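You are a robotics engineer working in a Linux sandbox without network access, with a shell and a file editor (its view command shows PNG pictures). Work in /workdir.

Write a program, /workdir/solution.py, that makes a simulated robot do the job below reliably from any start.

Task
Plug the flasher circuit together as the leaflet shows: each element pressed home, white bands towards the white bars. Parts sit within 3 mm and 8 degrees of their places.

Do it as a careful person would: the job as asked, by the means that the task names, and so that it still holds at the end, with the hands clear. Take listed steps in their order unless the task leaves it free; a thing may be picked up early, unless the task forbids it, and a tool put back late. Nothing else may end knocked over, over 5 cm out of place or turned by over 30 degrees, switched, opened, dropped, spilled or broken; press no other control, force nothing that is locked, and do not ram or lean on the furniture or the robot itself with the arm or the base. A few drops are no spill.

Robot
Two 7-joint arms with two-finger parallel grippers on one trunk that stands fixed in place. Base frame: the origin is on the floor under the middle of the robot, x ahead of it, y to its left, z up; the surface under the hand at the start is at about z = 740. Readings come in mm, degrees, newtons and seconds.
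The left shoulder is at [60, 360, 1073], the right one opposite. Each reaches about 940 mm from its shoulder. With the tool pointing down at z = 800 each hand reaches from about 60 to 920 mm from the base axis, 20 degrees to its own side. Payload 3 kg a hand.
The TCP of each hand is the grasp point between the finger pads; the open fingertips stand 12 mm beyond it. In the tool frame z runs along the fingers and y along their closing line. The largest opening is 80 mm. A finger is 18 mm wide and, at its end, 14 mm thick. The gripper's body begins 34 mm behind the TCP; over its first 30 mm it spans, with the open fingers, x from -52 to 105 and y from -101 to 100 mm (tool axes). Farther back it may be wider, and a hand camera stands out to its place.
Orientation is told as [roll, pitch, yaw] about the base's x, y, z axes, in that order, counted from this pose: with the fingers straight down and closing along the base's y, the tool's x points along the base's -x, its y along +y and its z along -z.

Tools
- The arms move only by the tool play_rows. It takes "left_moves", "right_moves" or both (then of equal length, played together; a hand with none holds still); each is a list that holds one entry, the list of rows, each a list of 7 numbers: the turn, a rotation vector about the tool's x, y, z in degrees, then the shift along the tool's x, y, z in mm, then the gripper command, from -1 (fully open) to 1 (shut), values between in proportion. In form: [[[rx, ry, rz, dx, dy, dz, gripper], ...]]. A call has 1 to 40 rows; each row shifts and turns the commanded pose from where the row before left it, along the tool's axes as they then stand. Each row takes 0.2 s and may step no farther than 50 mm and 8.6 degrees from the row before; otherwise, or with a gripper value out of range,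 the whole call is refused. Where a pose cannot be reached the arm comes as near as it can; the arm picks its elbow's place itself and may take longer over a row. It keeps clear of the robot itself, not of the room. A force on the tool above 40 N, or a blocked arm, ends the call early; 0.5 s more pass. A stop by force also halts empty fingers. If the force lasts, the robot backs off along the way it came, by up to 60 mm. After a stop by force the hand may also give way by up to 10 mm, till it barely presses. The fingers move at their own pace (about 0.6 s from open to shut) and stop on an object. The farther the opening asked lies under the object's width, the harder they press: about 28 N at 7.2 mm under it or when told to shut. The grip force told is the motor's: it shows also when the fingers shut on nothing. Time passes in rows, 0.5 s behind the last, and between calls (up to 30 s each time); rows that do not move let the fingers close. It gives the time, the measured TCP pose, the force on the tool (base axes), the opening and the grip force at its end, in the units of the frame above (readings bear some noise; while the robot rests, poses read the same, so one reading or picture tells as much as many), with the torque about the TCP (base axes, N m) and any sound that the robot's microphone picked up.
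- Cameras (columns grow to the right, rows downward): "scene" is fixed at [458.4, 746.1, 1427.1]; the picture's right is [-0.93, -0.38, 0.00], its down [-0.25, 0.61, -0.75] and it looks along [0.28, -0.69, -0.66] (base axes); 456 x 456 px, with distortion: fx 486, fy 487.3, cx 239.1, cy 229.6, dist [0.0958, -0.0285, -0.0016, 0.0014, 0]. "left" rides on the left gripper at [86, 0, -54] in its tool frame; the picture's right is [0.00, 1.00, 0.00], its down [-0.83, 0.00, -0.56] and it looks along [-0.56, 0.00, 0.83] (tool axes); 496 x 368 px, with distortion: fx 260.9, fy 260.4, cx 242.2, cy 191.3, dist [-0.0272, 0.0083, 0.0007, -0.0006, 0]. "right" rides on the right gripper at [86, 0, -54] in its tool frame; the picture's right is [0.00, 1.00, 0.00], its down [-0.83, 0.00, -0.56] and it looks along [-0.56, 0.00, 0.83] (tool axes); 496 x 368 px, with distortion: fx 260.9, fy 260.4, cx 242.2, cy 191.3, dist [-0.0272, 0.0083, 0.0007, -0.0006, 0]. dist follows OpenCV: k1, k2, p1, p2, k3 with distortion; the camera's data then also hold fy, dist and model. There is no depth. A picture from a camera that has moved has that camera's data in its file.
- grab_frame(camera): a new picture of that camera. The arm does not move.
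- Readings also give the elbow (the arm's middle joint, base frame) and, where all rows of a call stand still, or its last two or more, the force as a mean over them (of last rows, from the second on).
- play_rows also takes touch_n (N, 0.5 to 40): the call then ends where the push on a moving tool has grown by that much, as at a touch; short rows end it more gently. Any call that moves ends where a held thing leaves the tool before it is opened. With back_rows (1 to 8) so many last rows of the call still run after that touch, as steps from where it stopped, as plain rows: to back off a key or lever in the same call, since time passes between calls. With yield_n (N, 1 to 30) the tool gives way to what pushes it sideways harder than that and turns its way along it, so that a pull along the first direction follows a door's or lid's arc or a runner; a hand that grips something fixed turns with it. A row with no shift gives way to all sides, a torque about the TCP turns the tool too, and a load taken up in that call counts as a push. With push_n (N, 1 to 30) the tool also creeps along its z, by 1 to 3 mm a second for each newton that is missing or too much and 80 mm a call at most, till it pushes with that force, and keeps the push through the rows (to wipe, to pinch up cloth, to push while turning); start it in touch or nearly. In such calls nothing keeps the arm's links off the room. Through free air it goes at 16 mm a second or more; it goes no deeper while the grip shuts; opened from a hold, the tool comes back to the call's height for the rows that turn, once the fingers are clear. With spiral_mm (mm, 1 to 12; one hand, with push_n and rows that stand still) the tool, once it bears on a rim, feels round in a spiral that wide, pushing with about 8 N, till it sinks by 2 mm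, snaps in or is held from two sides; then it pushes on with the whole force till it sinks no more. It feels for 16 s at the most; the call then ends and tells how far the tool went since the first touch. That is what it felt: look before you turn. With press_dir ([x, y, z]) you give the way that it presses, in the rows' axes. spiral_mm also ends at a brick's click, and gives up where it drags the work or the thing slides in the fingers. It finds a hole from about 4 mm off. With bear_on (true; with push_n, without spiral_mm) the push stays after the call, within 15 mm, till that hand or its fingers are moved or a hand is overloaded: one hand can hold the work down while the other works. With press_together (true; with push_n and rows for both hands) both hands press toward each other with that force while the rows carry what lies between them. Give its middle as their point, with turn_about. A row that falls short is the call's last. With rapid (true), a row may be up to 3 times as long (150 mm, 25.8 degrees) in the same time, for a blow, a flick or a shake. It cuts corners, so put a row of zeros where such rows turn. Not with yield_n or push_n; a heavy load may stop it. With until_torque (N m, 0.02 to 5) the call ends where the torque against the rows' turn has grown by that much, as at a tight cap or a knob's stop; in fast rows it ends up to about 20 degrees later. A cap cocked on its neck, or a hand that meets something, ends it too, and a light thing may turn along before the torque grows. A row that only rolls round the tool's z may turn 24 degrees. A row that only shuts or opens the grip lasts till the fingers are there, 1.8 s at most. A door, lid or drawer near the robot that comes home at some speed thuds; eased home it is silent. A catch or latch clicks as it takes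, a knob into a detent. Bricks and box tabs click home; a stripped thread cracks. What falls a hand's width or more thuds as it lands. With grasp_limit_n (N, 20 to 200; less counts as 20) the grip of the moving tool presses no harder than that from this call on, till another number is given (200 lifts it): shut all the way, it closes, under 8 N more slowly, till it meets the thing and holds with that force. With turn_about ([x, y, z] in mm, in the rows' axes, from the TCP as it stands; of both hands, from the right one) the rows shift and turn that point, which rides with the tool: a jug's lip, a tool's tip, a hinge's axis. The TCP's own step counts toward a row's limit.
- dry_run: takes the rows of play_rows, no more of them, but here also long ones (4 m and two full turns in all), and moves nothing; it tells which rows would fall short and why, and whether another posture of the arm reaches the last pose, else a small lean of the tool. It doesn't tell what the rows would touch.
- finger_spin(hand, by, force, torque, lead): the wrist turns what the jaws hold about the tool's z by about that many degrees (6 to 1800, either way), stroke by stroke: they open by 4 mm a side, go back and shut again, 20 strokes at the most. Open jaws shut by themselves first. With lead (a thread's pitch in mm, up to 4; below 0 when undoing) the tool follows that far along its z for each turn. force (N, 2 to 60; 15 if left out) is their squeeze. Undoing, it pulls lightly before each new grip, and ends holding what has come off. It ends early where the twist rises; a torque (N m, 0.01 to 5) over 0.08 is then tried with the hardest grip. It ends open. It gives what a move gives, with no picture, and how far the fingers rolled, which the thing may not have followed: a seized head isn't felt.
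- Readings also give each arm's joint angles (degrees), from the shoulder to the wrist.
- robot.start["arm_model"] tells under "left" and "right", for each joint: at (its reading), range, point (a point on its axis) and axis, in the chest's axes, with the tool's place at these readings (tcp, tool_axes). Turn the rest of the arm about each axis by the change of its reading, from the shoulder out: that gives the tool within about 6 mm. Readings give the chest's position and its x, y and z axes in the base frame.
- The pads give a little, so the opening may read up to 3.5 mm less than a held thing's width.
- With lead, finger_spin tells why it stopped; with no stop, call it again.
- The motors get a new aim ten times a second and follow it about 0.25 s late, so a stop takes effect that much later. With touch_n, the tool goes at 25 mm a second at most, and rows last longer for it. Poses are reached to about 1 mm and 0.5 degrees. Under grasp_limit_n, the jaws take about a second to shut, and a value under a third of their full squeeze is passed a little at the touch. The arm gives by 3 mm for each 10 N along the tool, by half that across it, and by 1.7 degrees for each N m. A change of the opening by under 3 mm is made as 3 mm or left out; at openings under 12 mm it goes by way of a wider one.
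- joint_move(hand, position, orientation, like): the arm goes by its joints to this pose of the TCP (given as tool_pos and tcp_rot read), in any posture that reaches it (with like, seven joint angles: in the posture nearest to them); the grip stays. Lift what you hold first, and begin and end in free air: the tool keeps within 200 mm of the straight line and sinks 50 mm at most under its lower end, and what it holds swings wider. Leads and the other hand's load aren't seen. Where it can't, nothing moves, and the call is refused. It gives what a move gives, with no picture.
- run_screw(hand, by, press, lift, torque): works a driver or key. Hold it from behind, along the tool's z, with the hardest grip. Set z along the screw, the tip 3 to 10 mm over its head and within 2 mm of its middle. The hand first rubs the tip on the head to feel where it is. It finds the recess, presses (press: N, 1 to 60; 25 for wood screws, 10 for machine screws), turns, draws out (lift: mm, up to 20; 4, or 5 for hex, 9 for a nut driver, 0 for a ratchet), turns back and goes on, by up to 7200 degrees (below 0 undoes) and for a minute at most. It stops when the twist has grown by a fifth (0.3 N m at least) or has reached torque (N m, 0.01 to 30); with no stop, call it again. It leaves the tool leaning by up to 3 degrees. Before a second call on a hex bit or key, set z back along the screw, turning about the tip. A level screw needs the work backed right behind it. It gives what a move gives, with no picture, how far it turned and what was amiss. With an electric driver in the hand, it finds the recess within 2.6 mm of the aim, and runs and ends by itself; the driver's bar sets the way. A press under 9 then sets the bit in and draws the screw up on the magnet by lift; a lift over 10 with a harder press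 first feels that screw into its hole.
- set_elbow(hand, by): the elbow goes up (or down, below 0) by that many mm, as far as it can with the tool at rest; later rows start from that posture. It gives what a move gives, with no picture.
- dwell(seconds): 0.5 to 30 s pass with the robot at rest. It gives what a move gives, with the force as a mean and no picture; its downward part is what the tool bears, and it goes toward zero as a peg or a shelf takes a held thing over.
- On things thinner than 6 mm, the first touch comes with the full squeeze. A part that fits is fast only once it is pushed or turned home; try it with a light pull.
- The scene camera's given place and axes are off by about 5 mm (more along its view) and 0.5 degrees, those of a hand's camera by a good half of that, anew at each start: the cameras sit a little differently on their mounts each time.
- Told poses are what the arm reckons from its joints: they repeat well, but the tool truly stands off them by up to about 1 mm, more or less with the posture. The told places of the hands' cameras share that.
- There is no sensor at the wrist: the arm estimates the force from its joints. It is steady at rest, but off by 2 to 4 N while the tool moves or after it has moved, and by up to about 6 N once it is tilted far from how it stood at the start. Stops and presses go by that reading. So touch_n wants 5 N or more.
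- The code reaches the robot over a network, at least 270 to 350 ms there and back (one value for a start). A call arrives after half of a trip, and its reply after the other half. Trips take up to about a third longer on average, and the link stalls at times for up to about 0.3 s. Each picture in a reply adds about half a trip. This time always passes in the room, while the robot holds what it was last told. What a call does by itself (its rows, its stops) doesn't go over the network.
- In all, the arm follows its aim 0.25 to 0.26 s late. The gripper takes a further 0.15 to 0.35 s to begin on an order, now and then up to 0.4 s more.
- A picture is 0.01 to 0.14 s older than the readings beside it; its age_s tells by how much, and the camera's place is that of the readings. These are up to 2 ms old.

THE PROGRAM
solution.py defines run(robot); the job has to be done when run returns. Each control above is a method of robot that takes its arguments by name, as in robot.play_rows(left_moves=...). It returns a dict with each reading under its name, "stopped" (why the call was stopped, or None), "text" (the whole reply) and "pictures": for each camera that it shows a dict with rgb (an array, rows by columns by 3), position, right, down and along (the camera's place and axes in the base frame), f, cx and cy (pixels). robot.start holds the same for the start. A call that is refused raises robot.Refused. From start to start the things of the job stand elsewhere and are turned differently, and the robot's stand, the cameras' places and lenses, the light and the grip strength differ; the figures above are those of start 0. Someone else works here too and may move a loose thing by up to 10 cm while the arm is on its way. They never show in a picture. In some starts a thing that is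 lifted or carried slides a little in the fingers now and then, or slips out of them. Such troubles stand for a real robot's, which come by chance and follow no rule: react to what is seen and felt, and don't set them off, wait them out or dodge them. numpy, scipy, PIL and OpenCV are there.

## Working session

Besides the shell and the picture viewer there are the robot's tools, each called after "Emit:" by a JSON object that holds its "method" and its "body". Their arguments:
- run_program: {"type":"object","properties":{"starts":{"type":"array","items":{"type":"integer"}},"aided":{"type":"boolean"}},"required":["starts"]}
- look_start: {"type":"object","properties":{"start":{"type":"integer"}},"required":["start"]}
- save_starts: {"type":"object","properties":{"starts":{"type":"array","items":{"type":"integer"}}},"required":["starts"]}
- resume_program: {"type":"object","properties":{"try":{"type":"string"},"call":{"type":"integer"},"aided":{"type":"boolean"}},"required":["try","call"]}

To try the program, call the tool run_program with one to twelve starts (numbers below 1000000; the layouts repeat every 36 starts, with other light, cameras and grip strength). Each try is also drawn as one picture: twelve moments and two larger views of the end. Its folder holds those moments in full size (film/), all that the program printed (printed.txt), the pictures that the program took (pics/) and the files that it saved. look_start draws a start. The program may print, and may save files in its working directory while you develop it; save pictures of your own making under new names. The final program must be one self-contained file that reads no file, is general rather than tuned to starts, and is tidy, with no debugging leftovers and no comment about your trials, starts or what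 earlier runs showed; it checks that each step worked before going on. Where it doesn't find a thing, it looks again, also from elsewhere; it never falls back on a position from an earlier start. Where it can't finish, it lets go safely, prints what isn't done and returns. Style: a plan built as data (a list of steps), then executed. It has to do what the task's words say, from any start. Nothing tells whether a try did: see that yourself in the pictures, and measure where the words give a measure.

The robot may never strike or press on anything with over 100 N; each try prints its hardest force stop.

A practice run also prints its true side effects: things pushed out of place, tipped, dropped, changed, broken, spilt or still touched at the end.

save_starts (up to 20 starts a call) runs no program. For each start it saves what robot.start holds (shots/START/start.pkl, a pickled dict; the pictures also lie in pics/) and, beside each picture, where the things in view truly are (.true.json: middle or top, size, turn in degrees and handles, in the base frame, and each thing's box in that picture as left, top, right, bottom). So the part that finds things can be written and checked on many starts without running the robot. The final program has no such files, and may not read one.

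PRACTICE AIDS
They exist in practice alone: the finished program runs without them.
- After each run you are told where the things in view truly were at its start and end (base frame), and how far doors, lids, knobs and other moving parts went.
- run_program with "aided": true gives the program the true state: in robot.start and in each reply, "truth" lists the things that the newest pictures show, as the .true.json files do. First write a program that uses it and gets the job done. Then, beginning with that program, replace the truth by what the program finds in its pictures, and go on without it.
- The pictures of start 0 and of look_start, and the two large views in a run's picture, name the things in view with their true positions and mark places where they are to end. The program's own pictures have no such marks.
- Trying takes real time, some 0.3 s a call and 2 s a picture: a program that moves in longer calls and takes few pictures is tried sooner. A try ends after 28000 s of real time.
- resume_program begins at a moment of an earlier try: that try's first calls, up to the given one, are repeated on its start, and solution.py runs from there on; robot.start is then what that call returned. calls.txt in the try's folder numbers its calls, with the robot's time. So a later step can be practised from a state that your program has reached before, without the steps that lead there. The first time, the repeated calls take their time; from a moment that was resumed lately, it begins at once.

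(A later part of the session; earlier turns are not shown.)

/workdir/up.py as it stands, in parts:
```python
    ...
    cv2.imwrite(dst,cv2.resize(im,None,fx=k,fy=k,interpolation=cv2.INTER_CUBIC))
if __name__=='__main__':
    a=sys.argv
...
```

View /workdir/v/m0.png

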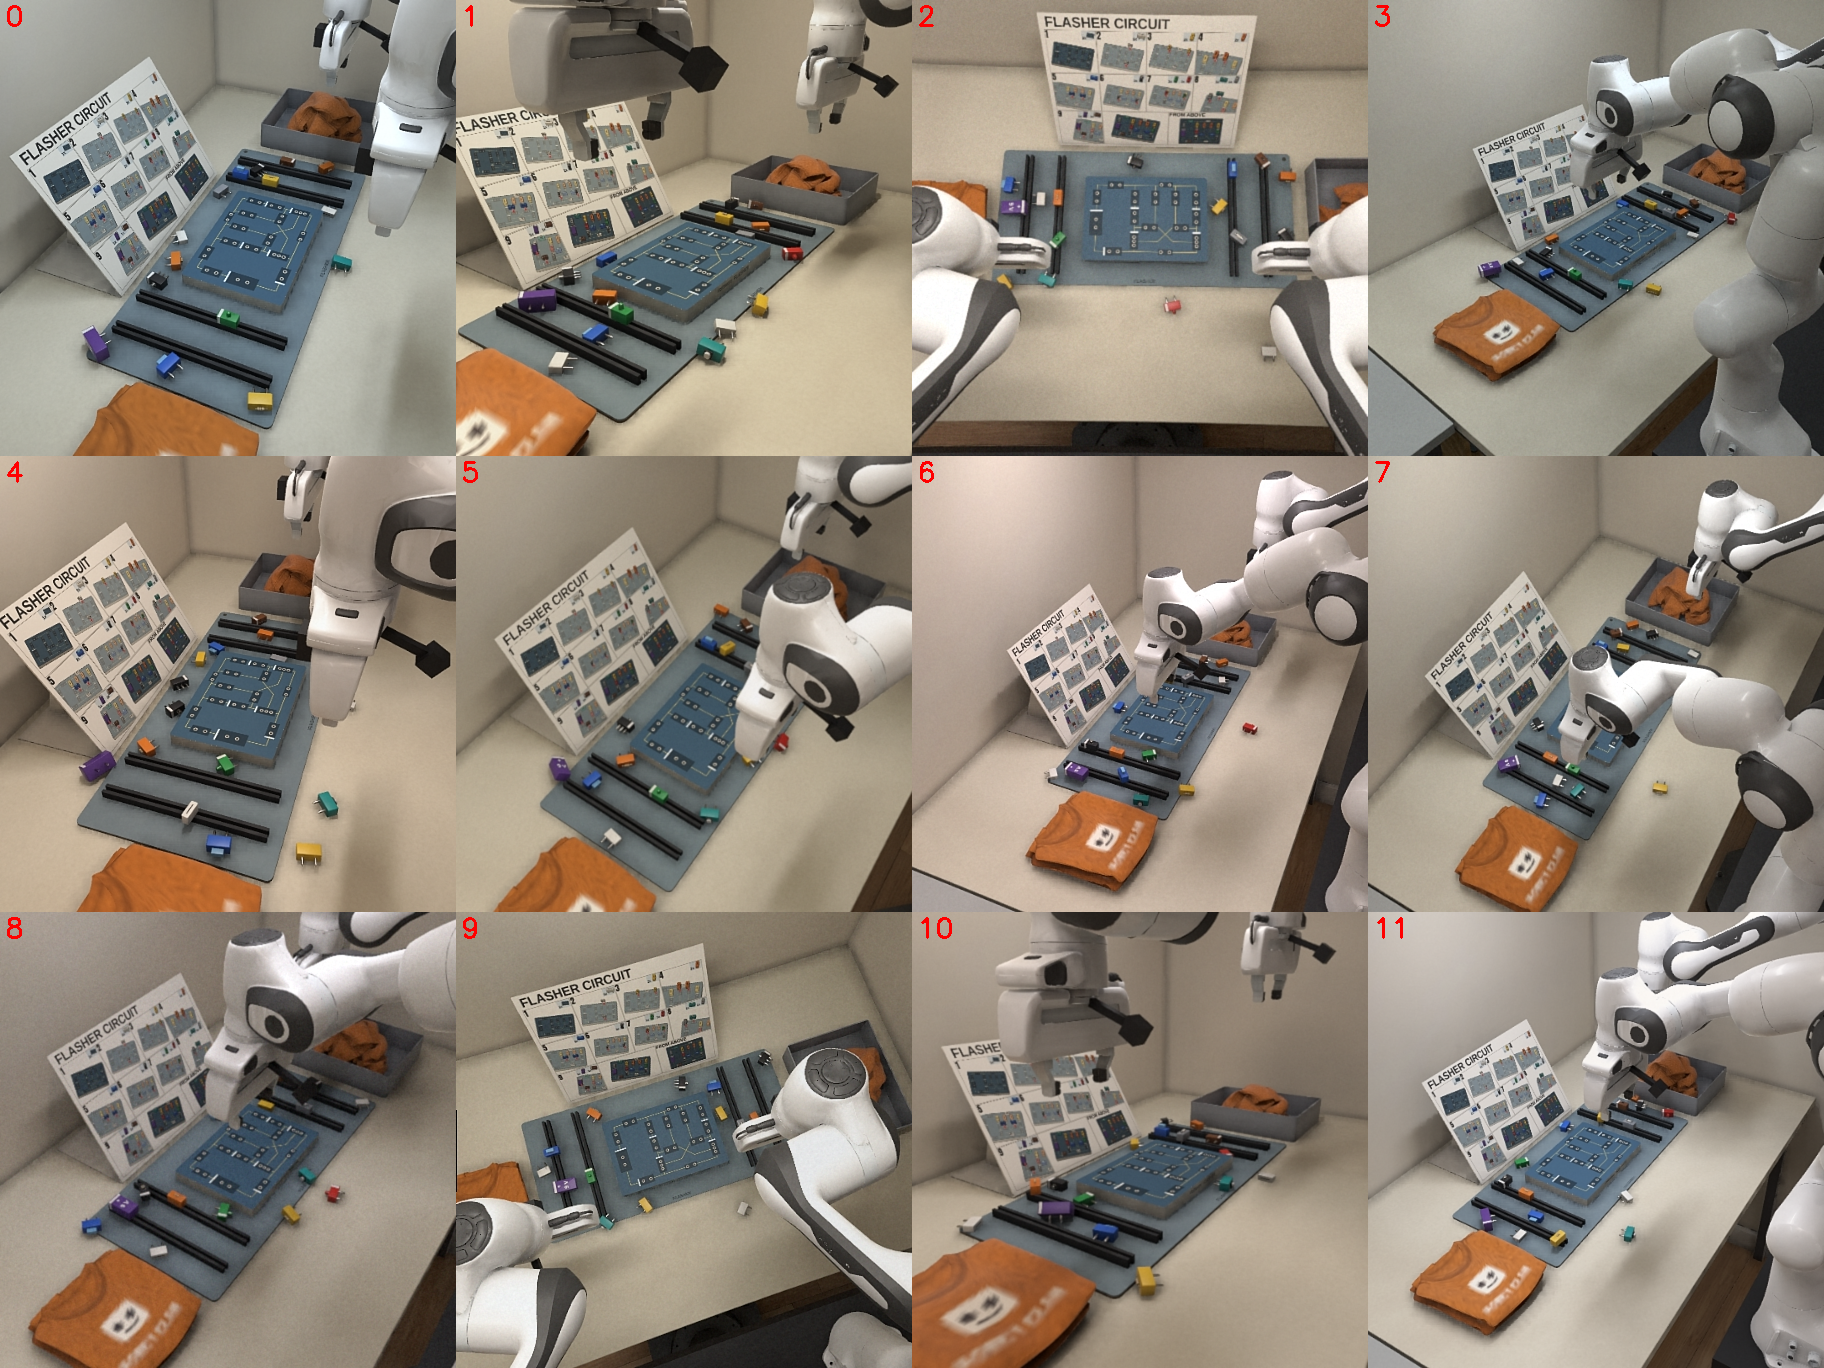

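```bash
cd /workdir; python3 - <<'E'
import json,collections
import numpy as np
D=collections.defaultdict(list)
for i in range(36):
    T={}
    for c in ['scene','left','right']:
        for t in json.load(open(f'shots/{i}/pics/000_{c}.true.json'))['things']:
            T[(t['name'],tuple(t.get('centre',[0])))]=t
    s=''
    for t in T.values():
        D[t['name']].append((i,t))
    print(i,len(T),' '.join(f"{t['name'][:3]}{t['name'].split()[-2][:1]}({t['centre'][0]:.0f},{t['centre'][1]:.0f},{t['centre'][2]:.0f}|{t.get('tilt')})" for t in T.values() if 'shirt' not in t['name']) if i<4 else '')
for n,l in D.items():
    c=np.array([t['centre'] for i,t in l])
    print(n,len(l),c.min(0),c.max(0),l[0][1].get('size'),collections.Counter((t.get('tilt'),round(t['foot_top_z'][1]-t['foot_top_z'][0]),t['foot_top_z'][0]) if 'tilt' in t else 0 for i,t in l))
E
```

```text
0 16 sups(854,390,760|90) fusf(837,-61,755|90) keyk(533,59,752|89) diod(738,-227,755|90) smar(578,382,755|90) smar(744,-125,765|0) larr(834,177,755|90) larr(647,-246,755|90) grel(676,275,768|0) capc(729,385,755|90) capc(818,-125,767|0) trat(790,-169,755|90) trat(837,232,755|90) linl(858,112,752|90) linl(595,-93,752|90)
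1 16 sups(861,216,760|90) fusf(727,-192,755|90) keyk(584,149,752|92) diod(800,-374,752|73) smar(587,12,753|110) smar(794,-225,765|0) larr(792,142,755|90) larr(727,-260,755|90) redl(617,-180,755|90) grel(726,175,768|0) capc(729,222,755|90) capc(882,40,755|90) trat(826,-310,767|0) trat(893,120,755|90) linl(727,285,752|90) linl(593,99,750|79)
2 16 sups(669,272,763|4) fusf(608,-233,766|0) keyk(511,189,755|90) diod(791,-293,765|0) smar(498,285,755|90) smar(686,-191,755|90) larr(694,175,765|0) larr(763,-354,755|90) redl(457,-87,749|90) grel(595,170,768|0) capc(728,290,755|90) capc(768,-225,767|0) trat(617,-343,755|90) trat(793,1,755|90) linl(696,224,752|90) linl(359,-293,746|90)
3 16 sups(804,355,762|0) fusf(626,-175,766|0) keyk(511,159,755|90) diod(615,-294,755|90) smar(454,113,749|90) smar(694,-175,765|0) larr(792,141,755|90) larr(603,-217,755|90) redl(488,-294,753|100) grel(626,225,768|0) capc(690,262,755|90) capc(773,-139,755|90) trat(711,-277,755|90) trat(758,196,755|90) linl(788,267,752|90) linl(519,-150,752|90)
4 16 
5 16 
6 16 
7 16 
8 16 
9 16 
10 16 
11 16 
12 16 
13 16 
14 16 
15 16 
16 16 
17 16 
18 16 
19 16 
20 16 
21 16 
22 16 
23 16 
24 16 
25 16 
26 16 
27 16 
28 16 
29 16 
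30 16 
31 16 
32 16 
33 16 
34 16 
35 16 
supply block 36 [621. 191. 754.] [887. 436. 764.] [28.0, 54.0, 33.0] Counter({(90, 28, 746.0): 15, (0, 33, 746.0): 3, (0, 33, 747.0): 3, (5, 38, 745.0): 2, (90, 28, 740.0): 2, (4, 36, 745.0): 1, (117, 40, 740.0): 1, (37, 51, 730.0): 1, (41, 47, 736.0): 1, (44, 43, 737.0): 1, (180, 33, 740.0): 1, (2, 35, 746.0): 1, (33, 55, 729.0): 1, (95, 40, 740.0): 1, (38, 59, 730.0): 1, (45, 43, 737.0): 1})
fuse element 36 [ 596. -308.  755.] [844.  52. 766.] [18.0, 36.0, 36.0] Counter({(0, 37, 747.0): 17, (90, 18, 746.0): 16, (3, 37, 747.0): 1, (5, 39, 746.0): 1, (0, 36, 748.0): 1})
key element 36 [ 363. -160.  749.] [584. 461. 766.] [36.0, 18.0, 38.0] Counter({(90, 18, 746.0): 17, (90, 18, 740.0): 15, (89, 25, 740.0): 1, (92, 25, 740.0): 1, (87, 20, 739.0): 1, (0, 38, 747.0): 1})
diode element 36 [ 594. -423.  749.] [ 909. -114.  765.] [36.0, 18.0, 35.0] Counter({(90, 18, 746.0): 28, (0, 35, 747.0): 5, (90, 18, 740.0): 2, (73, 33, 736.0): 1})
small resistor element 72 [ 410. -285.  749.] [844. 410. 765.] [18.0, 36.0, 35.0] Counter({(90, 18, 746.0): 35, (90, 18, 740.0): 15, (0, 35, 747.0): 11, (8, 40, 745.0): 3, (110, 29, 739.0): 1, (95, 27, 740.0): 1, (86, 27, 739.0): 1, (83, 27, 738.0): 1, (4, 38, 746.0): 1, (98, 28, 739.0): 1, (0, 35, 748.0): 1, (85, 26, 739.0): 1})
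large resistor element 72 [ 598. -403.  749.] [882. 325. 765.] [18.0, 36.0, 35.0] Counter({(90, 18, 746.0): 46, (0, 35, 747.0): 18, (8, 40, 745.0): 2, (155, 40, 736.0): 1, (90, 18, 740.0): 1, (104, 30, 739.0): 1, (4, 38, 746.0): 1, (116, 32, 738.0): 1, (5, 38, 746.0): 1})
green lamp element 36 [595. -14. 755.] [843. 325. 768.] [18.0, 36.0, 41.0] Counter({(90, 18, 746.0): 18, (0, 41, 747.0): 17, (0, 42, 747.0): 1})
capacitor element 72 [ 589. -244.  753.] [882. 431. 768.] [36.0, 18.0, 40.0] Counter({(90, 18, 746.0): 55, (0, 40, 747.0): 14, (0, 40, 748.0): 1, (83, 30, 738.0): 1, (8, 45, 745.0): 1})
transistor element 72 [ 598. -412.  753.] [893. 315. 767.] [18.0, 36.0, 38.0] Counter({(90, 18, 746.0): 58, (0, 37, 748.0): 4, (0, 38, 747.0): 3, (7, 41, 745.0): 1, (98, 28, 739.0): 1, (91, 26, 740.0): 1, (110, 34, 738.0): 1, (1, 38, 747.0): 1, (9, 42, 744.0): 1, (97, 31, 739.0): 1})
link plug 72 [ 359. -340.  746.] [858. 436. 763.] [31.0, 12.0, 31.0] Counter({(90, 12, 746.0): 50, (90, 12, 740.0): 10, (0, 32, 747.0): 2, (79, 26, 737.0): 1, (100, 22, 740.0): 1, (94, 19, 740.0): 1, (124, 28, 740.0): 1, (91, 21, 740.0): 1, (95, 15, 740.0): 1, (80, 21, 738.0): 1, (84, 23, 739.0): 1, (105, 24, 740.0): 1, (96, 15, 740.0): 1})
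orange club t-shirt 1 [ 700. -420.  779.] [ 700. -420.  779.] None Counter({0: 1})
red lamp element 35 [ 402. -401.  749.] [625.  67. 755.] [18.0, 36.0, 41.0] Counter({(90, 18, 746.0): 16, (90, 18, 740.0): 12, (100, 29, 738.0): 1, (125, 39, 734.0): 1, (67, 33, 735.0): 1, (103, 30, 738.0): 1, (94, 27, 739.0): 1, (77, 31, 737.0): 1, (97, 28, 739.0): 1})
```

```bash
cd /workdir; cat > lib0.py <<'E'
import numpy as np, cv2, pickle, os, time
from scipy.spatial.transform import Rotation as Rot
R0=np.diag([-1.,1,-1])
def rot_of(rpy): return Rot.from_euler('xyz',rpy,degrees=True).as_matrix()@R0
def rpy_of(R): return Rot.from_matrix(R@R0).as_euler('xyz',degrees=True)
class Bot:
    def __init__(s,robot):
        s.r=robot; s.last=robot.start; s.grip={'left':-1.,'right':-1.}; s.n=0
    def pose(s,h): return np.array(s.last[h+'_tool_pos'],float),rot_of(s.last[h+'_tcp_rot'])
    def rows(s,h,p,R,step=40,turn=7,g=None,frm=None):
        p0,Rs=frm or s.pose(h)
        rv=Rot.from_matrix(Rs.T@R).as_rotvec(degrees=True)
        n=int(max(1,np.ceil(np.linalg.norm(p-p0)/step),np.ceil(np.linalg.norm(rv)/turn)))
        out=[];Rc=Rs
        for i in range(n):
            out.append(list(rv/n)+list(Rc.T@(p-p0)/n)+[s.grip[h] if g is None else g])
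            Rc=Rc@Rot.from_rotvec(rv/n,degrees=True).as_matrix()
        return [[float(x) for x in r] for r in out]
    def play(s,h,rows,**k):
        for i in range(0,len(rows),40):
            s.last=s.r.play_rows(**{h+'_moves':[rows[i:i+40]]},**k)
            if s.last['stopped']: print('STOPPED',s.last['stopped']); break
        s.grip[h]=rows[-1][6]
        return s.last
    def move(s,h,p,R,step=40,turn=7,g=None,**k):
        p=np.array(p,float)
        if np.shape(R)==(3,): R=rot_of(R)
        r=s.play(h,s.rows(h,p,R,step,turn,g),**k)
        q,Q=s.pose(h)
        print('move',h,p.round(1),rpy_of(R).round(1),'err',(q-p).round(1),Rot.from_matrix(Q@R.T).as_rotvec(degrees=True).round(2),'F',r[h+'_wrist_force'],'gap',r[h+'_finger_gap'],'t',r['time_s'])
        return r
    def snap(s,c,name=None):
        r=s.r.grab_frame(camera=c); pic=r['pictures'][c]
        s.n+=1
        d={k:v for k,v in r.items() if k not in('pictures','text')}; d['pic']=pic; d['cam']=c
        pickle.dump(d,open(f'snap_{s.n:03d}_{name or c}.pkl','wb'))
        return pic
E
cat > solution.py <<'E'
import sys,os
print(os.getcwd(),os.listdir('.'),sys.path)
sys.path.insert(0,'/workdir')
from lib0 import *
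def run(robot):
    b=Bot(robot)
    print(dir(robot))
    t=time.time()
    r=b.move('left',[650,60,950],[0,0,0]); print(r['text'],r.keys(),time.time()-t)
    t=time.time()
    b.snap('left'); print(time.time()-t)
    r=robot.grab_frame(camera='left'); print(r['text'],r.keys())
    b.move('left',[720,50,860],[0,25,0]); b.snap('left')
    b.move('left',[820,150,860],[0,-35,0]); b.snap('left')
    b.move('left',[820,20,860],[0,-35,0]); b.snap('left')
    b.move('left',[820,-60,860],[0,-35,0]); b.snap('left')
    b.move('left',[860,-60,960],[0,-35,0]); b.snap('left')
    b.move('left',[860,20,960],[0,-35,0]); b.snap('left')
    b.move('left',[860,150,960],[0,-35,0]); b.snap('left')
E
```

```text
(no output)
```

Emit:
{"method": "run_program", "body": {"starts": [0], "aided": true}}

```text
start 0: the program ran to its end; ended at 21 s after 17 calls; force stops 0; side effects: none; picture: runs/004_start0/film.png
truly, at the start (base frame, mm): supply block middle [854.0, 390.0, 760.0], turned -45.0 degrees; fuse element middle [837.0, -61.0, 755.0], turned -11.0 degrees; key element middle [533.0, 59.0, 752.0], turned 9.0 degrees; diode element middle [738.0, -227.0, 755.0], turned -3.0 degrees; small resistor element middle [578.0, 382.0, 755.0], turned -71.0 degrees; small resistor element middle [744.0, -125.0, 765.0], turned -90.0 degrees; large resistor element middle [834.0, 177.0, 755.0], turned 30.0 degrees; large resistor element middle [647.0, -246.0, 755.0], turned -32.0 degrees; green lamp element middle [676.0, 275.0, 768.0], turned -90.0 degrees; capacitor element middle [729.0, 385.0, 755.0], turned 73.0 degrees; capacitor element middle [818.0, -125.0, 767.0], turned 0.0 degrees; transistor element middle [790.0, -169.0, 755.0], turned 148.0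 degrees; transistor element middle [837.0, 232.0, 755.0], turned -110.0 degrees; link plug middle [858.0, 112.0, 752.0], turned -49.0 degrees; link plug middle [595.0, -93.0, 752.0], turned 173.0 degrees; orange club t-shirt middle [700.0, -420.0, 779.0], its own corners (two of the hem, then the upper outer ends) [[724.0, -461.0, 745.0], [687.0, -422.0, 745.0], [727.0, -310.0, 745.0], [732.0, -389.0, 745.0]], the middle of its top edge [719.0, -398.0, 811.0], 16% lying open
truly, at the end (base frame, mm): supply block middle [854.0, 390.0, 760.0], turned -45.0 degrees; fuse element middle [837.0, -61.0, 755.0], turned -11.0 degrees; key element middle [533.0, 59.0, 752.0], turned 9.0 degrees; diode element middle [738.0, -227.0, 755.0], turned -3.0 degrees; small resistor element middle [578.0, 382.0, 755.0], turned -71.0 degrees; small resistor element middle [744.0, -125.0, 765.0], turned -90.0 degrees; large resistor element middle [834.0, 177.0, 755.0], turned 30.0 degrees; large resistor element middle [647.0, -246.0, 755.0], turned -32.0 degrees; red lamp element middle [499.0, -176.0, 749.0], turned 92.0 degrees; green lamp element middle [676.0, 275.0, 768.0], turned -90.0 degrees; capacitor element middle [729.0, 385.0, 755.0], turned 73.0 degrees; capacitor element middle [818.0, -125.0, 767.0], turned 0.0 degrees; transistor element middle [790.0, -169.0, 755.0], turned 148.0 degrees; transistor element middle [837.0, 232.0, 755.0], turned -110.0 degrees; link plug middle [858.0, 112.0, 752.0], turned -49.0 degrees; link plug middle [595.0, -93.0, 752.0], turned 173.0 degrees
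 '__init_subclass__', '__le__', '__lt__', '__module__', '__ne__', '__new__', '__reduce__', '__reduce_ex__', '__repr__', '__setattr__', '__sizeof__', '__static_attributes__', '__str__', '__subclasshook__', '__weakref__', '_answer', '_n', 'start']
move left [650.  60. 950.] [0. 0. 0.] err [ 0.1 -0.6  0.2] [ 0.1  0.1 -0. ] F [-0.6, -1.2, 0.0] gap 80.0 t 2.1
time_s: 2.1
left_tool_pos: [650.1, 59.4, 950.2]
left_tcp_rot: [0.1, 0.1, 0.0]
left_wrist_force: [-0.6, -1.2, 0.0]
left_ft_torque: [0.11, -0.16, -0.21]
left_finger_gap: 80.0
left_grasp_force: 0.0
left_joint angles: [17.6, 27.3, 10.7, 99.3, -6.1, 54.2, 30.8]
left_elbow: [262.0, 279.9, 1316.9]
right_tool_pos: [648.3, -235.3, 998.8]
right_tcp_rot: [0.0, 0.0, 0.1]
right_wrist_force: [0.5, 0.7, 0.6]
right_ft_torque: [-0.05, 0.07, 0.1]
right_finger_gap: 80.0
right_grasp_force: 0.1
right_joint angles: [7.3, 13.4, 4.9, 112.2, -1.4, 54.5, 12.8]
right_elbow: [210.8, -334.1, 1361.0]
left joints allow a turn about the tool's z of: [260.0, -100.0]
chest position: [0.0, 0.1, 1073.0]
chest axes: [[1.0, 0.0, 0.0001], [0.0, 1.0, -0.0001], [-0.0001, 0.0001, 1.0]] dict_keys(['stopped', 'text', 'time_s', 'left_tool_pos', 'left_tcp_rot', 'left_wrist_force', 'left_ft_torque', 'left_finger_gap', 'left_grasp_force', 'left_joint angles', 'left_elbow', 'right_tool_pos', 'right_tcp_rot', 'right_wrist_force', 'right_ft_torque', 'right_finger_gap', 'right_grasp_force', 'right_joint angles', 'right_elbow', "left joints allow a turn about the tool's z of", 'chest position', 'chest axes', 'truth', 'pictures']) 2.7295048236846924
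1.4310355186462402
taken dict_keys(['stopped', 'text', 'taken', 'truth', 'pictures'])
move left [720.  50. 860.] [ 0. 25.  0.] err [-3.6  0.8  4.7] [-0.18 -1.5  -0.12] F [0.2, 0.1, -0.5] gap 80.0 t 5.2
move left [820. 150. 860.] [  0. -35.   0.] err [-0.7  0.1  0.8] [-0.16  0.1   0.19] F [-0.9, -2.5, -1.0] gap 80.0 t 8.5
move left [820.  20. 860.] [  0. -35.   0.] err [ 0.4  0.5 -0.9] [ 0.57 -0.   -0.1 ] F [-1.4, -0.4, -2.6] gap 80.0 t 10.8
move left [820. -60. 860.] [  0. -35.   0.] err [-0.5 -0.7  0.2] [-0.25 -0.   -0.07] F [-0.7, -0.9, -2.0] gap 80.0 t 12.8
move left [860. -60. 960.] [  0. -35.   0.] err [-4.6  0.9 -7.1] [-0.25  0.1   0.23] F [0.7, -1.7, -3.0] gap 80.0 t 15.0
move left [860.  20. 960.] [  0. -35.   0.] err [ 0.  -0.4 -0.5] [ 0.24 -0.2  -0.23] F [0.4, -2.6, -1.1] gap 80.0 t 17.6
move left [860. 150. 960.] [  0. -35.   0.] err [ 0.   0.1 -1.4] [0.08 0.1  0.06] F [0.3, -2.8, -0.2] gap 80.0 t 20.6
```

```bash
cd /workdir; ls runs/004_start0 runs/004_start0/pics; head -c 700 runs/004_start0/printed.txt; cat runs/004_start0/calls.txt; cat > mont.py <<'E'
import sys,cv2,pickle,glob,numpy as np
def load(f):
    if f.endswith('.pkl'): return pickle.load(open(f,'rb'))['pic']['rgb'][:,:,::-1].copy()
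    return cv2.imread(f)
def mont(fs,dst,cols=3,k=1.0,flip=False,box=None):
    ims=[]
    for f in fs:
        im=load(f) if isinstance(f,str) else f
        if box: im=im[box[1]:box[3],box[0]:box[2]]
        if flip: im=im[::-1,::-1].copy()
        im=cv2.resize(im,None,fx=k,fy=k,interpolation=cv2.INTER_CUBIC)
        if isinstance(f,str): cv2.putText(im,f.split('/')[-1][:-4][-22:],(3,14),0,0.45,(0,0,255),1)
        ims.append(im)
    H=max(i.shape[0] for i in ims);W=max(i.shape[1] for i in ims)
    ims=[cv2.copyMakeBorder(i,0,H-i.shape[0],0,W-i.shape[1],0) for i in ims]
    while len(ims)%cols: ims.append(np.zeros_like(ims[0]))
    cv2.imwrite(dst,np.vstack([np.hstack(ims[r:r+cols]) for r in range(0,len(ims),cols)]))
if __name__=='__main__':
    a=sys.argv
    mont(a[5:],a[1],int(a[2]),float(a[3]),a[4]=='1')
E
python3 mont.py v/a.png 3 1.3 1 runs/004_start0/snap_00[3-8]*
```

```text
runs/004_start0:
calls.txt
film
film.png
pics
printed.txt
snap_001_left.pkl
snap_002_left.pkl
snap_003_left.pkl
snap_004_left.pkl
snap_005_left.pkl
snap_006_left.pkl
snap_007_left.pkl
snap_008_left.pkl
solution.py

runs/004_start0/pics:
000_left.json
000_left.png
000_right.json
000_right.png
000_scene.json
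000_scene.png
002_left.json
002_left.png
003_left.json
003_left.png
006_left.json
006_left.png
008_left.json
008_left.png
011_left.json
011_left.png
013_left.json
013_left.png
015_left.json
015_left.png
018_left.json
018_left.png
020_left.json
020_left.png
['Refused', '__class__', '__delattr__', '__dict__', '__dir__', '__doc__', '__eq__', '__firstlineno__', '__format__', '__ge__', '__getattr__', '__getattribute__', '__getstate__', '__gt__', '__hash__', '__init__', '__init_subclass__', '__l1 2.1 s play_rows
2 2.5 s grab_frame
3 3.2 s grab_frame
4 5.2 s play_rows
5 5.6 s grab_frame
6 8.5 s play_rows
7 8.9 s grab_frame
8 10.8 s play_rows
9 11.2 s grab_frame
10 12.8 s play_rows
11 13.2 s grab_frame
12 15.0 s play_rows
13 15.4 s grab_frame
14 17.6 s play_rows
15 18.0 s grab_frame
16 20.6 s play_rows
17 21.1 s grab_frame
```

View /workdir/v/a.png

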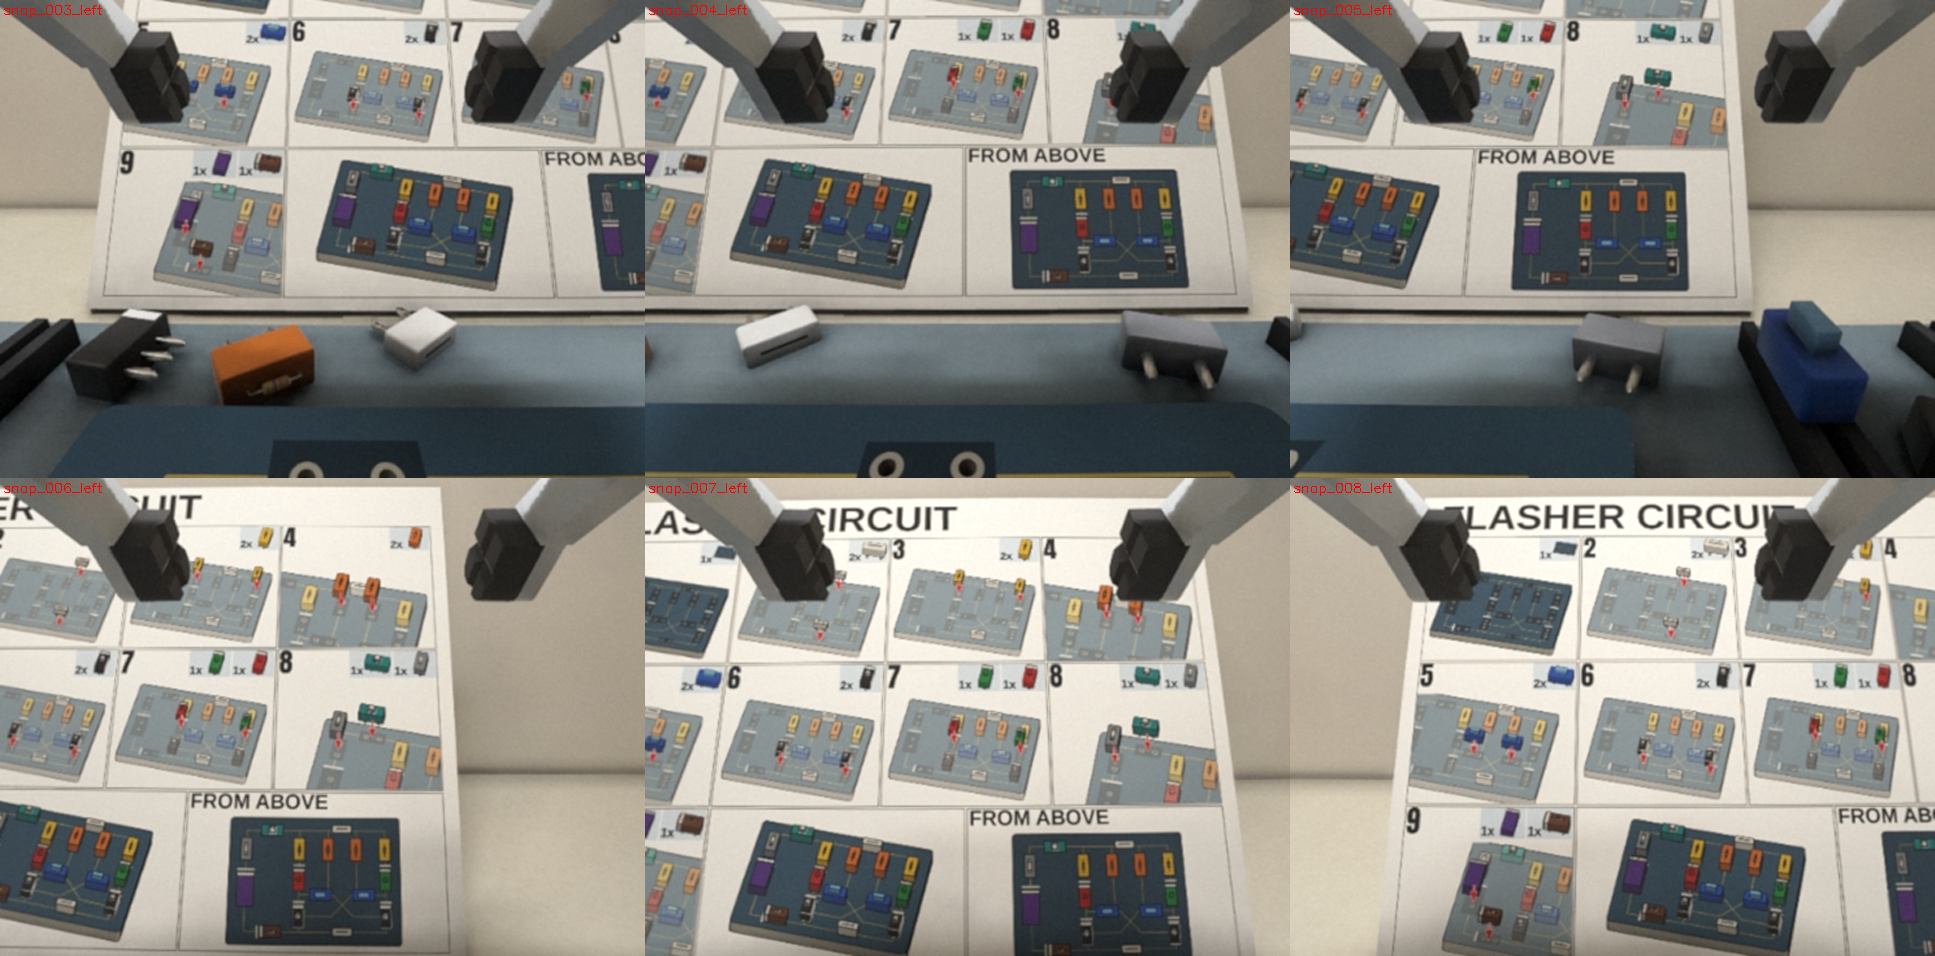

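```bash
cd /workdir; python3 - <<'E'
from mont import *
a=load('runs/004_start0/snap_005_left.pkl')[::-1,::-1][125:230,160:320]
b=load('runs/004_start0/snap_001_left.pkl')[::-1,::-1]
a=cv2.resize(a,None,fx=6,fy=6,interpolation=cv2.INTER_CUBIC)
b=cv2.resize(b,None,fx=2,fy=2,interpolation=cv2.INTER_CUBIC)
mont([a,b],'v/a.png',2)
E
```

```text
(no output)
```

View /workdir/v/a.png

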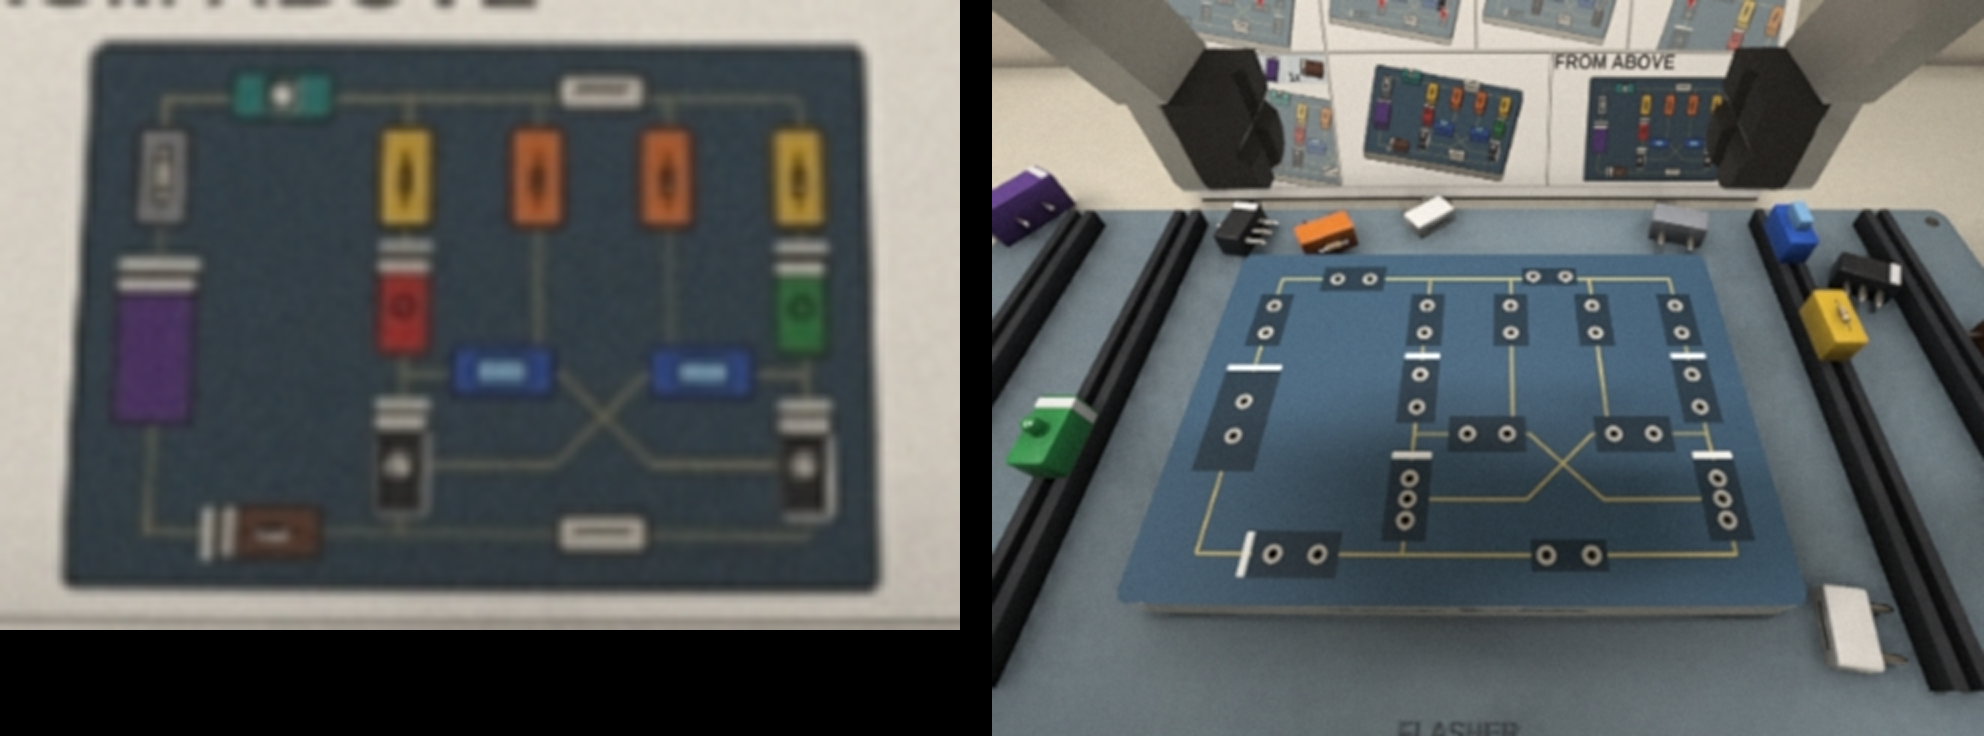

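```bash
cd /workdir; python3 - <<'E'
import re
s=open('lib0.py').read()
s=s.replace("d={k:v for k,v in r.items() if k not in('pictures','text')};","d={k:v for k,v in s.last.items() if k not in('pictures','text')}; d['truth']=r.get('truth');")
open('lib0.py','w').write(s)
E
cat > solution.py <<'E'
import sys,os
sys.path.insert(0,'/workdir')
from lib0 import *
def run(robot):
    b=Bot(robot)
    def mv(h,p,R,**k):
        b.move(h,p,R,**k); b.move(h,p,R,**k)
    mv('right',[520,-150,1000],[0,0,0])
    mv('left',[520,60,950],[0,-56,-90]); b.snap('left','grip_side')
    mv('right',[520,-150,1000],[0,0,90]); b.snap('left','grip_front')
    mv('right',[520,-150,1000],[0,0,-90]); b.snap('left','grip_back')
    mv('right',[520,-150,1000],[0,0,0],g=1); 
    mv('left',[520,-40,950],[0,-56,-90]); b.snap('left','grip_side_near')
    mv('left',[520,-20,950],[0,-56,-90]);
    mv('right',[520,-150,1000],[0,0,90],g=-0.1); b.snap('left','grip_front_near')
    mv('right',[500,-350,1000],[0,0,0],g=-1)
    mv('left',[520,60,1000],[0,0,0])
    for p,R in [([760,60,980],[0,25,0]),([760,120,880],[0,25,0]),([760,0,880],[0,25,0]),([650,60,880],[0,0,0]),([720,60,900],[0,10,60]),([720,60,900],[0,10,-60]),([720,300,900],[0,20,0]),([720,300,820],[0,0,0]),([600,275,800],[0,-20,0])]:
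        mv('left',p,R); b.snap('left','board')
    mv('left',[500,350,1000],[0,0,0])
    for p,R in [([760,60,980],[0,25,0]),([760,0,880],[0,25,0]),([720,60,900],[0,10,60]),([720,-180,900],[0,20,0]),([720,-180,830],[0,0,0]),([720,-160,830],[0,0,90])]:
        mv('right',p,R); b.snap('right','board')
E
```

```text
(no output)
```

Emit:
{"method": "run_program", "body": {"starts": [0], "aided": true}}

```text
start 0: the program ran to its end; ended at 108 s after 72 calls; force stops 0; side effects: none; picture: runs/005_start0/film.png
truly, at the start (base frame, mm): supply block middle [854.0, 390.0, 760.0], turned -45.0 degrees; fuse element middle [837.0, -61.0, 755.0], turned -11.0 degrees; key element middle [533.0, 59.0, 752.0], turned 9.0 degrees; diode element middle [738.0, -227.0, 755.0], turned -3.0 degrees; small resistor element middle [578.0, 382.0, 755.0], turned -71.0 degrees; small resistor element middle [744.0, -125.0, 765.0], turned -90.0 degrees; large resistor element middle [834.0, 177.0, 755.0], turned 30.0 degrees; large resistor element middle [647.0, -246.0, 755.0], turned -32.0 degrees; green lamp element middle [676.0, 275.0, 768.0], turned -90.0 degrees; capacitor element middle [729.0, 385.0, 755.0], turned 73.0 degrees; capacitor element middle [818.0, -125.0, 767.0], turned 0.0 degrees; transistor element middle [790.0, -169.0, 755.0], turned 148.0 degrees; transistor element middle [837.0, 232.0, 755.0], turned -110.0 degrees; link plug middle [858.0, 112.0, 752.0], turned -49.0 degrees; link plug middle [595.0, -93.0, 752.0], turned 173.0 degrees; orange club t-shirt middle [700.0, -420.0, 779.0], its own corners (two of the hem, then the upper outer ends) [[724.0, -461.0, 745.0], [687.0, -422.0, 745.0], [727.0, -310.0, 745.0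], [732.0, -389.0, 745.0]], the middle of its top edge [719.0, -398.0, 811.0], 16% lying open
truly, at the end (base frame, mm): supply block middle [854.0, 390.0, 760.0], turned -45.0 degrees; fuse element middle [837.0, -61.0, 755.0], turned -11.0 degrees; diode element middle [738.0, -227.0, 755.0], turned -3.0 degrees; small resistor element middle [578.0, 382.0, 755.0], turned -71.0 degrees; small resistor element middle [744.0, -125.0, 765.0], turned -90.0 degrees; large resistor element middle [834.0, 177.0, 755.0], turned 30.0 degrees; large resistor element middle [647.0, -246.0, 755.0], turned -32.0 degrees; green lamp element middle [676.0, 275.0, 768.0], turned -90.0 degrees; capacitor element middle [729.0, 385.0, 755.0], turned 73.0 degrees; capacitor element middle [818.0, -125.0, 767.0], turned 0.0 degrees; transistor element middle [790.0, -169.0, 755.0], turned 148.0 degrees; transistor element middle [837.0, 232.0, 755.0], turned -110.0 degrees; link plug middle [858.0, 112.0, 752.0], turned -49.0 degrees; link plug middle [595.0, -93.0, 752.0], turned 173.0 degrees; flasher plug board middle [700.0, 75.0, 758.0], turned -90.0 degrees; flasher work board middle [710.0, 75.0, 750.0], turned -90.0 degrees
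8, -1.8] gap 80.0 t 69.5
move left [720.  60. 900.] [  0.  10. -60.] err [-0.1  0.7  0.1] [-0.22 -0.01 -0.08] F [0.2, -2.2, -1.7] gap 80.0 t 70.6
move left [720. 300. 900.] [ 0. 20.  0.] err [-0.8  0.3  2.2] [0.38 0.   0.26] F [-0.2, -1.5, -2.2] gap 80.0 t 73.8
move left [720. 300. 900.] [ 0. 20.  0.] err [ 0.3 -0.4 -0.9] [ 0.  -0.1  0.1] F [0.1, 1.1, -0.9] gap 80.0 t 74.9
move left [720. 300. 820.] [0. 0. 0.] err [-0.2 -0.1  1. ] [ 0.   0.1 -0.2] F [1.6, -0.3, 0.3] gap 80.0 t 76.9
move left [720. 300. 820.] [0. 0. 0.] err [ 0.2  0.  -1.1] [ 0.   0.  -0.2] F [0.9, -0.4, -0.1] gap 80.0 t 78.0
move left [600. 275. 800.] [  0. -20.   0.] err [-0.5 -0.5  0.4] [ 0.  -0.5  0.4] F [1.9, -0.1, -1.7] gap 80.0 t 80.3
move left [600. 275. 800.] [  0. -20.   0.] err [ 0.7  0.2 -0.3] [-0.09  0.2  -0.13] F [0.0, -0.9, -0.6] gap 80.0 t 81.3
move left [ 500.  350. 1000.] [0. 0. 0.] err [ 0.6 -0.9  0.7] [-0.1 -0.1  0.2] F [-1.0, -0.4, -3.1] gap 80.0 t 84.0
move left [ 500.  350. 1000.] [0. 0. 0.] err [ 0.1  0.2 -0.5] [ 0.4  0.3 -0.3] F [-1.2, -0.5, -1.1] gap 80.0 t 85.1
move right [760.  60. 980.] [ 0. 25.  0.] err [-53.6 -84.5   5.3] [ 0.09 -5.3  -0.04] F [3.4, 1.3, 0.9] gap 79.7 t 88.8
move right [760.  60. 980.] [ 0. 25.  0.] err [-53.9 -84.5   4.9] [ 0.09 -5.2  -0.04] F [3.2, 1.5, 0.4] gap 79.7 t 89.9
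move right [760.   0. 880.] [ 0. 25.  0.] err [-54.  -24.2 102.7] [ 0.09 -5.1  -0.04] F [1.3, 1.0, 0.9] gap 79.7 t 91.5
move right [760.   0. 880.] [ 0. 25.  0.] err [-54.  -24.3 101.9] [ 0.09 -5.1  -0.04] F [2.0, -0.1, 2.3] gap 79.7 t 92.6
move right [720.  60. 900.] [ 0. 10. 60.] err [-13.7 -79.7  76.3] [ -4.58   8.31 -56.2 ] F [2.4, 1.2, -0.2] gap 79.7 t 94.2
move right [720.  60. 900.] [ 0. 10. 60.] err [-14.2 -74.4  71. ] [ -4.26   7.62 -52.37] F [2.2, 0.4, -0.3] gap 79.7 t 95.5
move right [ 720. -180.  900.] [ 0. 20.  0.] err [0.  0.6 0.4] [0.38 0.   0.26] F [1.8, 0.0, 0.6] gap 79.7 t 98.0
move right [ 720. -180.  900.] [ 0. 20.  0.] err [ 0.7  0.  -0.8] [-0.19 -0.2  -0.23] F [2.0, 1.7, 1.0] gap 79.7 t 99.2
move right [ 720. -180.  830.] [0. 0. 0.] err [-0.9 -1.   0.4] [-0.   0.4  0.1] F [0.7, 0.2, 1.4] gap 79.7 t 101.5
move right [ 720. -180.  830.] [0. 0. 0.] err [ 0.3 -0.6 -0.4] [ 0.2 -0.1  0.1] F [1.0, 0.6, 1.6] gap 79.7 t 102.5
move right [ 720. -160.  830.] [ 0.  0. 90.] err [-0.2  0.7 -0.5] [-0.4 -0.2  0. ] F [0.1, -0.3, 1.8] gap 79.7 t 106.6
move right [ 720. -160.  830.] [ 0.  0. 90.] err [ 0.4  0.1 -0.5] [ 0.1 -0.  -0.1] F [1.1, 0.3, 1.7] gap 79.7 t 107.7
```

```bash
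cd /workdir; python3 mont.py v/a.png 3 1.3 1 runs/005_start0/snap_00[1-5]*; python3 - <<'E'
import pickle,glob
seen={}
for f in sorted(glob.glob('runs/005_start0/snap*')):
    d=pickle.load(open(f,'rb'))
    for t in d['truth']:
        if 'board' in t['name'] and t['name'] not in seen: seen[t['name']]=1; print(t)
print(d['truth'][0])
E
awk 'NR%2==0' runs/005_start0/printed.txt | cut -c1-130 | head -20
```

```text
{'name': 'flasher plug board', 'centre': [700.0, 75.0, 758.0], 'size': [280.0, 196.0, 24.0], 'yaw': -90.0, 'tilt': 0, 'foot_top_z': [746.0, 770.0]}
{'name': 'supply block', 'centre': [854.0, 390.0, 760.0], 'size': [28.0, 54.0, 33.0], 'yaw': -45.0, 'tilt': 90, 'foot_top_z': [746.0, 774.0]}
move right [ 520. -150. 1000.] [0. 0. 0.] err [ 0.6  0.1 -0.4] [0.  0.  0.1] F [1.1, 0.7, 1.2] gap 80.0 t 2.8
move left [520.  60. 950.] [  0. -56. -90.] err [ 0.9  0.5 -0.7] [-0.1   0.22  0.07] F [-1.0, -1.4, 0.0] gap 80.0 t 7.8
move right [ 520. -150. 1000.] [ 0.  0. 90.] err [-0.1 -0.3  0.9] [ 0.1 -0.1 -0. ] F [0.4, 0.0, 0.9] gap 80.0 t 13.2
move right [ 520. -150. 1000.] [  0.   0. -90.] err [-0.2 -0.1  0.5] [-0.   0.1  0.2] F [1.6, 0.0, 1.1] gap 80.0 t 21.0
move right [ 520. -150. 1000.] [0. 0. 0.] err [ 0.  -0.2  0.8] [ 0.1 -0.2 -0.1] F [1.5, -0.1, 0.5] gap 0.0 t 26.2
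move left [520. -40. 950.] [  0. -56. -90.] err [0.1 0.1 0.1] [-0.   -0.17 -0.25] F [-1.4, -2.4, -0.4] gap 80.0 t 28.8
move left [520. -20. 950.] [  0. -56. -90.] err [0.1 0.  0.2] [ 0.   -0.11  0.27] F [0.4, -1.0, -1.3] gap 80.0 t 31.8
move right [ 520. -150. 1000.] [ 0.  0. 90.] err [ 0.4 -0.8 -0.3] [ 0.3 -0.  -0.1] F [0.5, 1.3, 1.9] gap 43.8 t 36.3
move right [ 500. -350. 1000.] [0. 0. 0.] err [-0.8  0.3 -0.2] [-0.1  0.  -0.1] F [0.8, -0.2, 2.2] gap 79.7 t 41.5
move left [ 520.   60. 1000.] [0. 0. 0.] err [ 0.9 -0.2 -0.6] [0.  0.2 0. ] F [-0.9, -1.2, -0.7] gap 80.0 t 46.5
move left [760.  60. 980.] [ 0. 25.  0.] err [-41.7   0.9   4.6] [-0.18 -4.3   0.18] F [-0.1, -1.2, -2.0] gap 80.0 t 50.2
move left [760. 120. 880.] [ 0. 25.  0.] err [-31.8 -38.3  69.1] [-0.18 -3.2   0.18] F [0.5, -1.3, -0.3] gap 80.0 t 53.1
move left [760.   0. 880.] [ 0. 25.  0.] err [-31.9  79.4  66. ] [-0.18 -3.2   0.18] F [0.7, -1.5, -1.0] gap 80.0 t 55.9
move left [650.  60. 880.] [0. 0. 0.] err [ 0.8 -0.3 -0.9] [-0.2 -0.   0.3] F [0.0, -1.2, -0.8] gap 80.0 t 60.0
move left [720.  60. 900.] [ 0. 10. 60.] err [0.6 0.1 0.6] [ 0.09 -0.05 -0.1 ] F [-1.1, -0.6, -1.3] gap 80.0 t 64.4
move left [720.  60. 900.] [  0.  10. -60.] err [-0.1  0.7  0.1] [-0.22 -0.01 -0.08] F [0.2, -2.2, -1.7] gap 80.0 t 70.6
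move left [720. 300. 900.] [ 0. 20.  0.] err [ 0.3 -0.4 -0.9] [ 0.  -0.1  0.1] F [0.1, 1.1, -0.9] gap 80.0 t 74.9
move left [720. 300. 820.] [0. 0. 0.] err [ 0.2  0.  -1.1] [ 0.   0.  -0.2] F [0.9, -0.4, -0.1] gap 80.0 t 78.0
move left [600. 275. 800.] [  0. -20.   0.] err [ 0.7  0.2 -0.3] [-0.09  0.2  -0.13] F [0.0, -0.9, -0.6] gap 80.0 t 81.3
move left [ 500.  350. 1000.] [0. 0. 0.] err [ 0.1  0.2 -0.5] [ 0.4  0.3 -0.3] F [-1.2, -0.5, -1.1] gap 80.0 t 85.1
```

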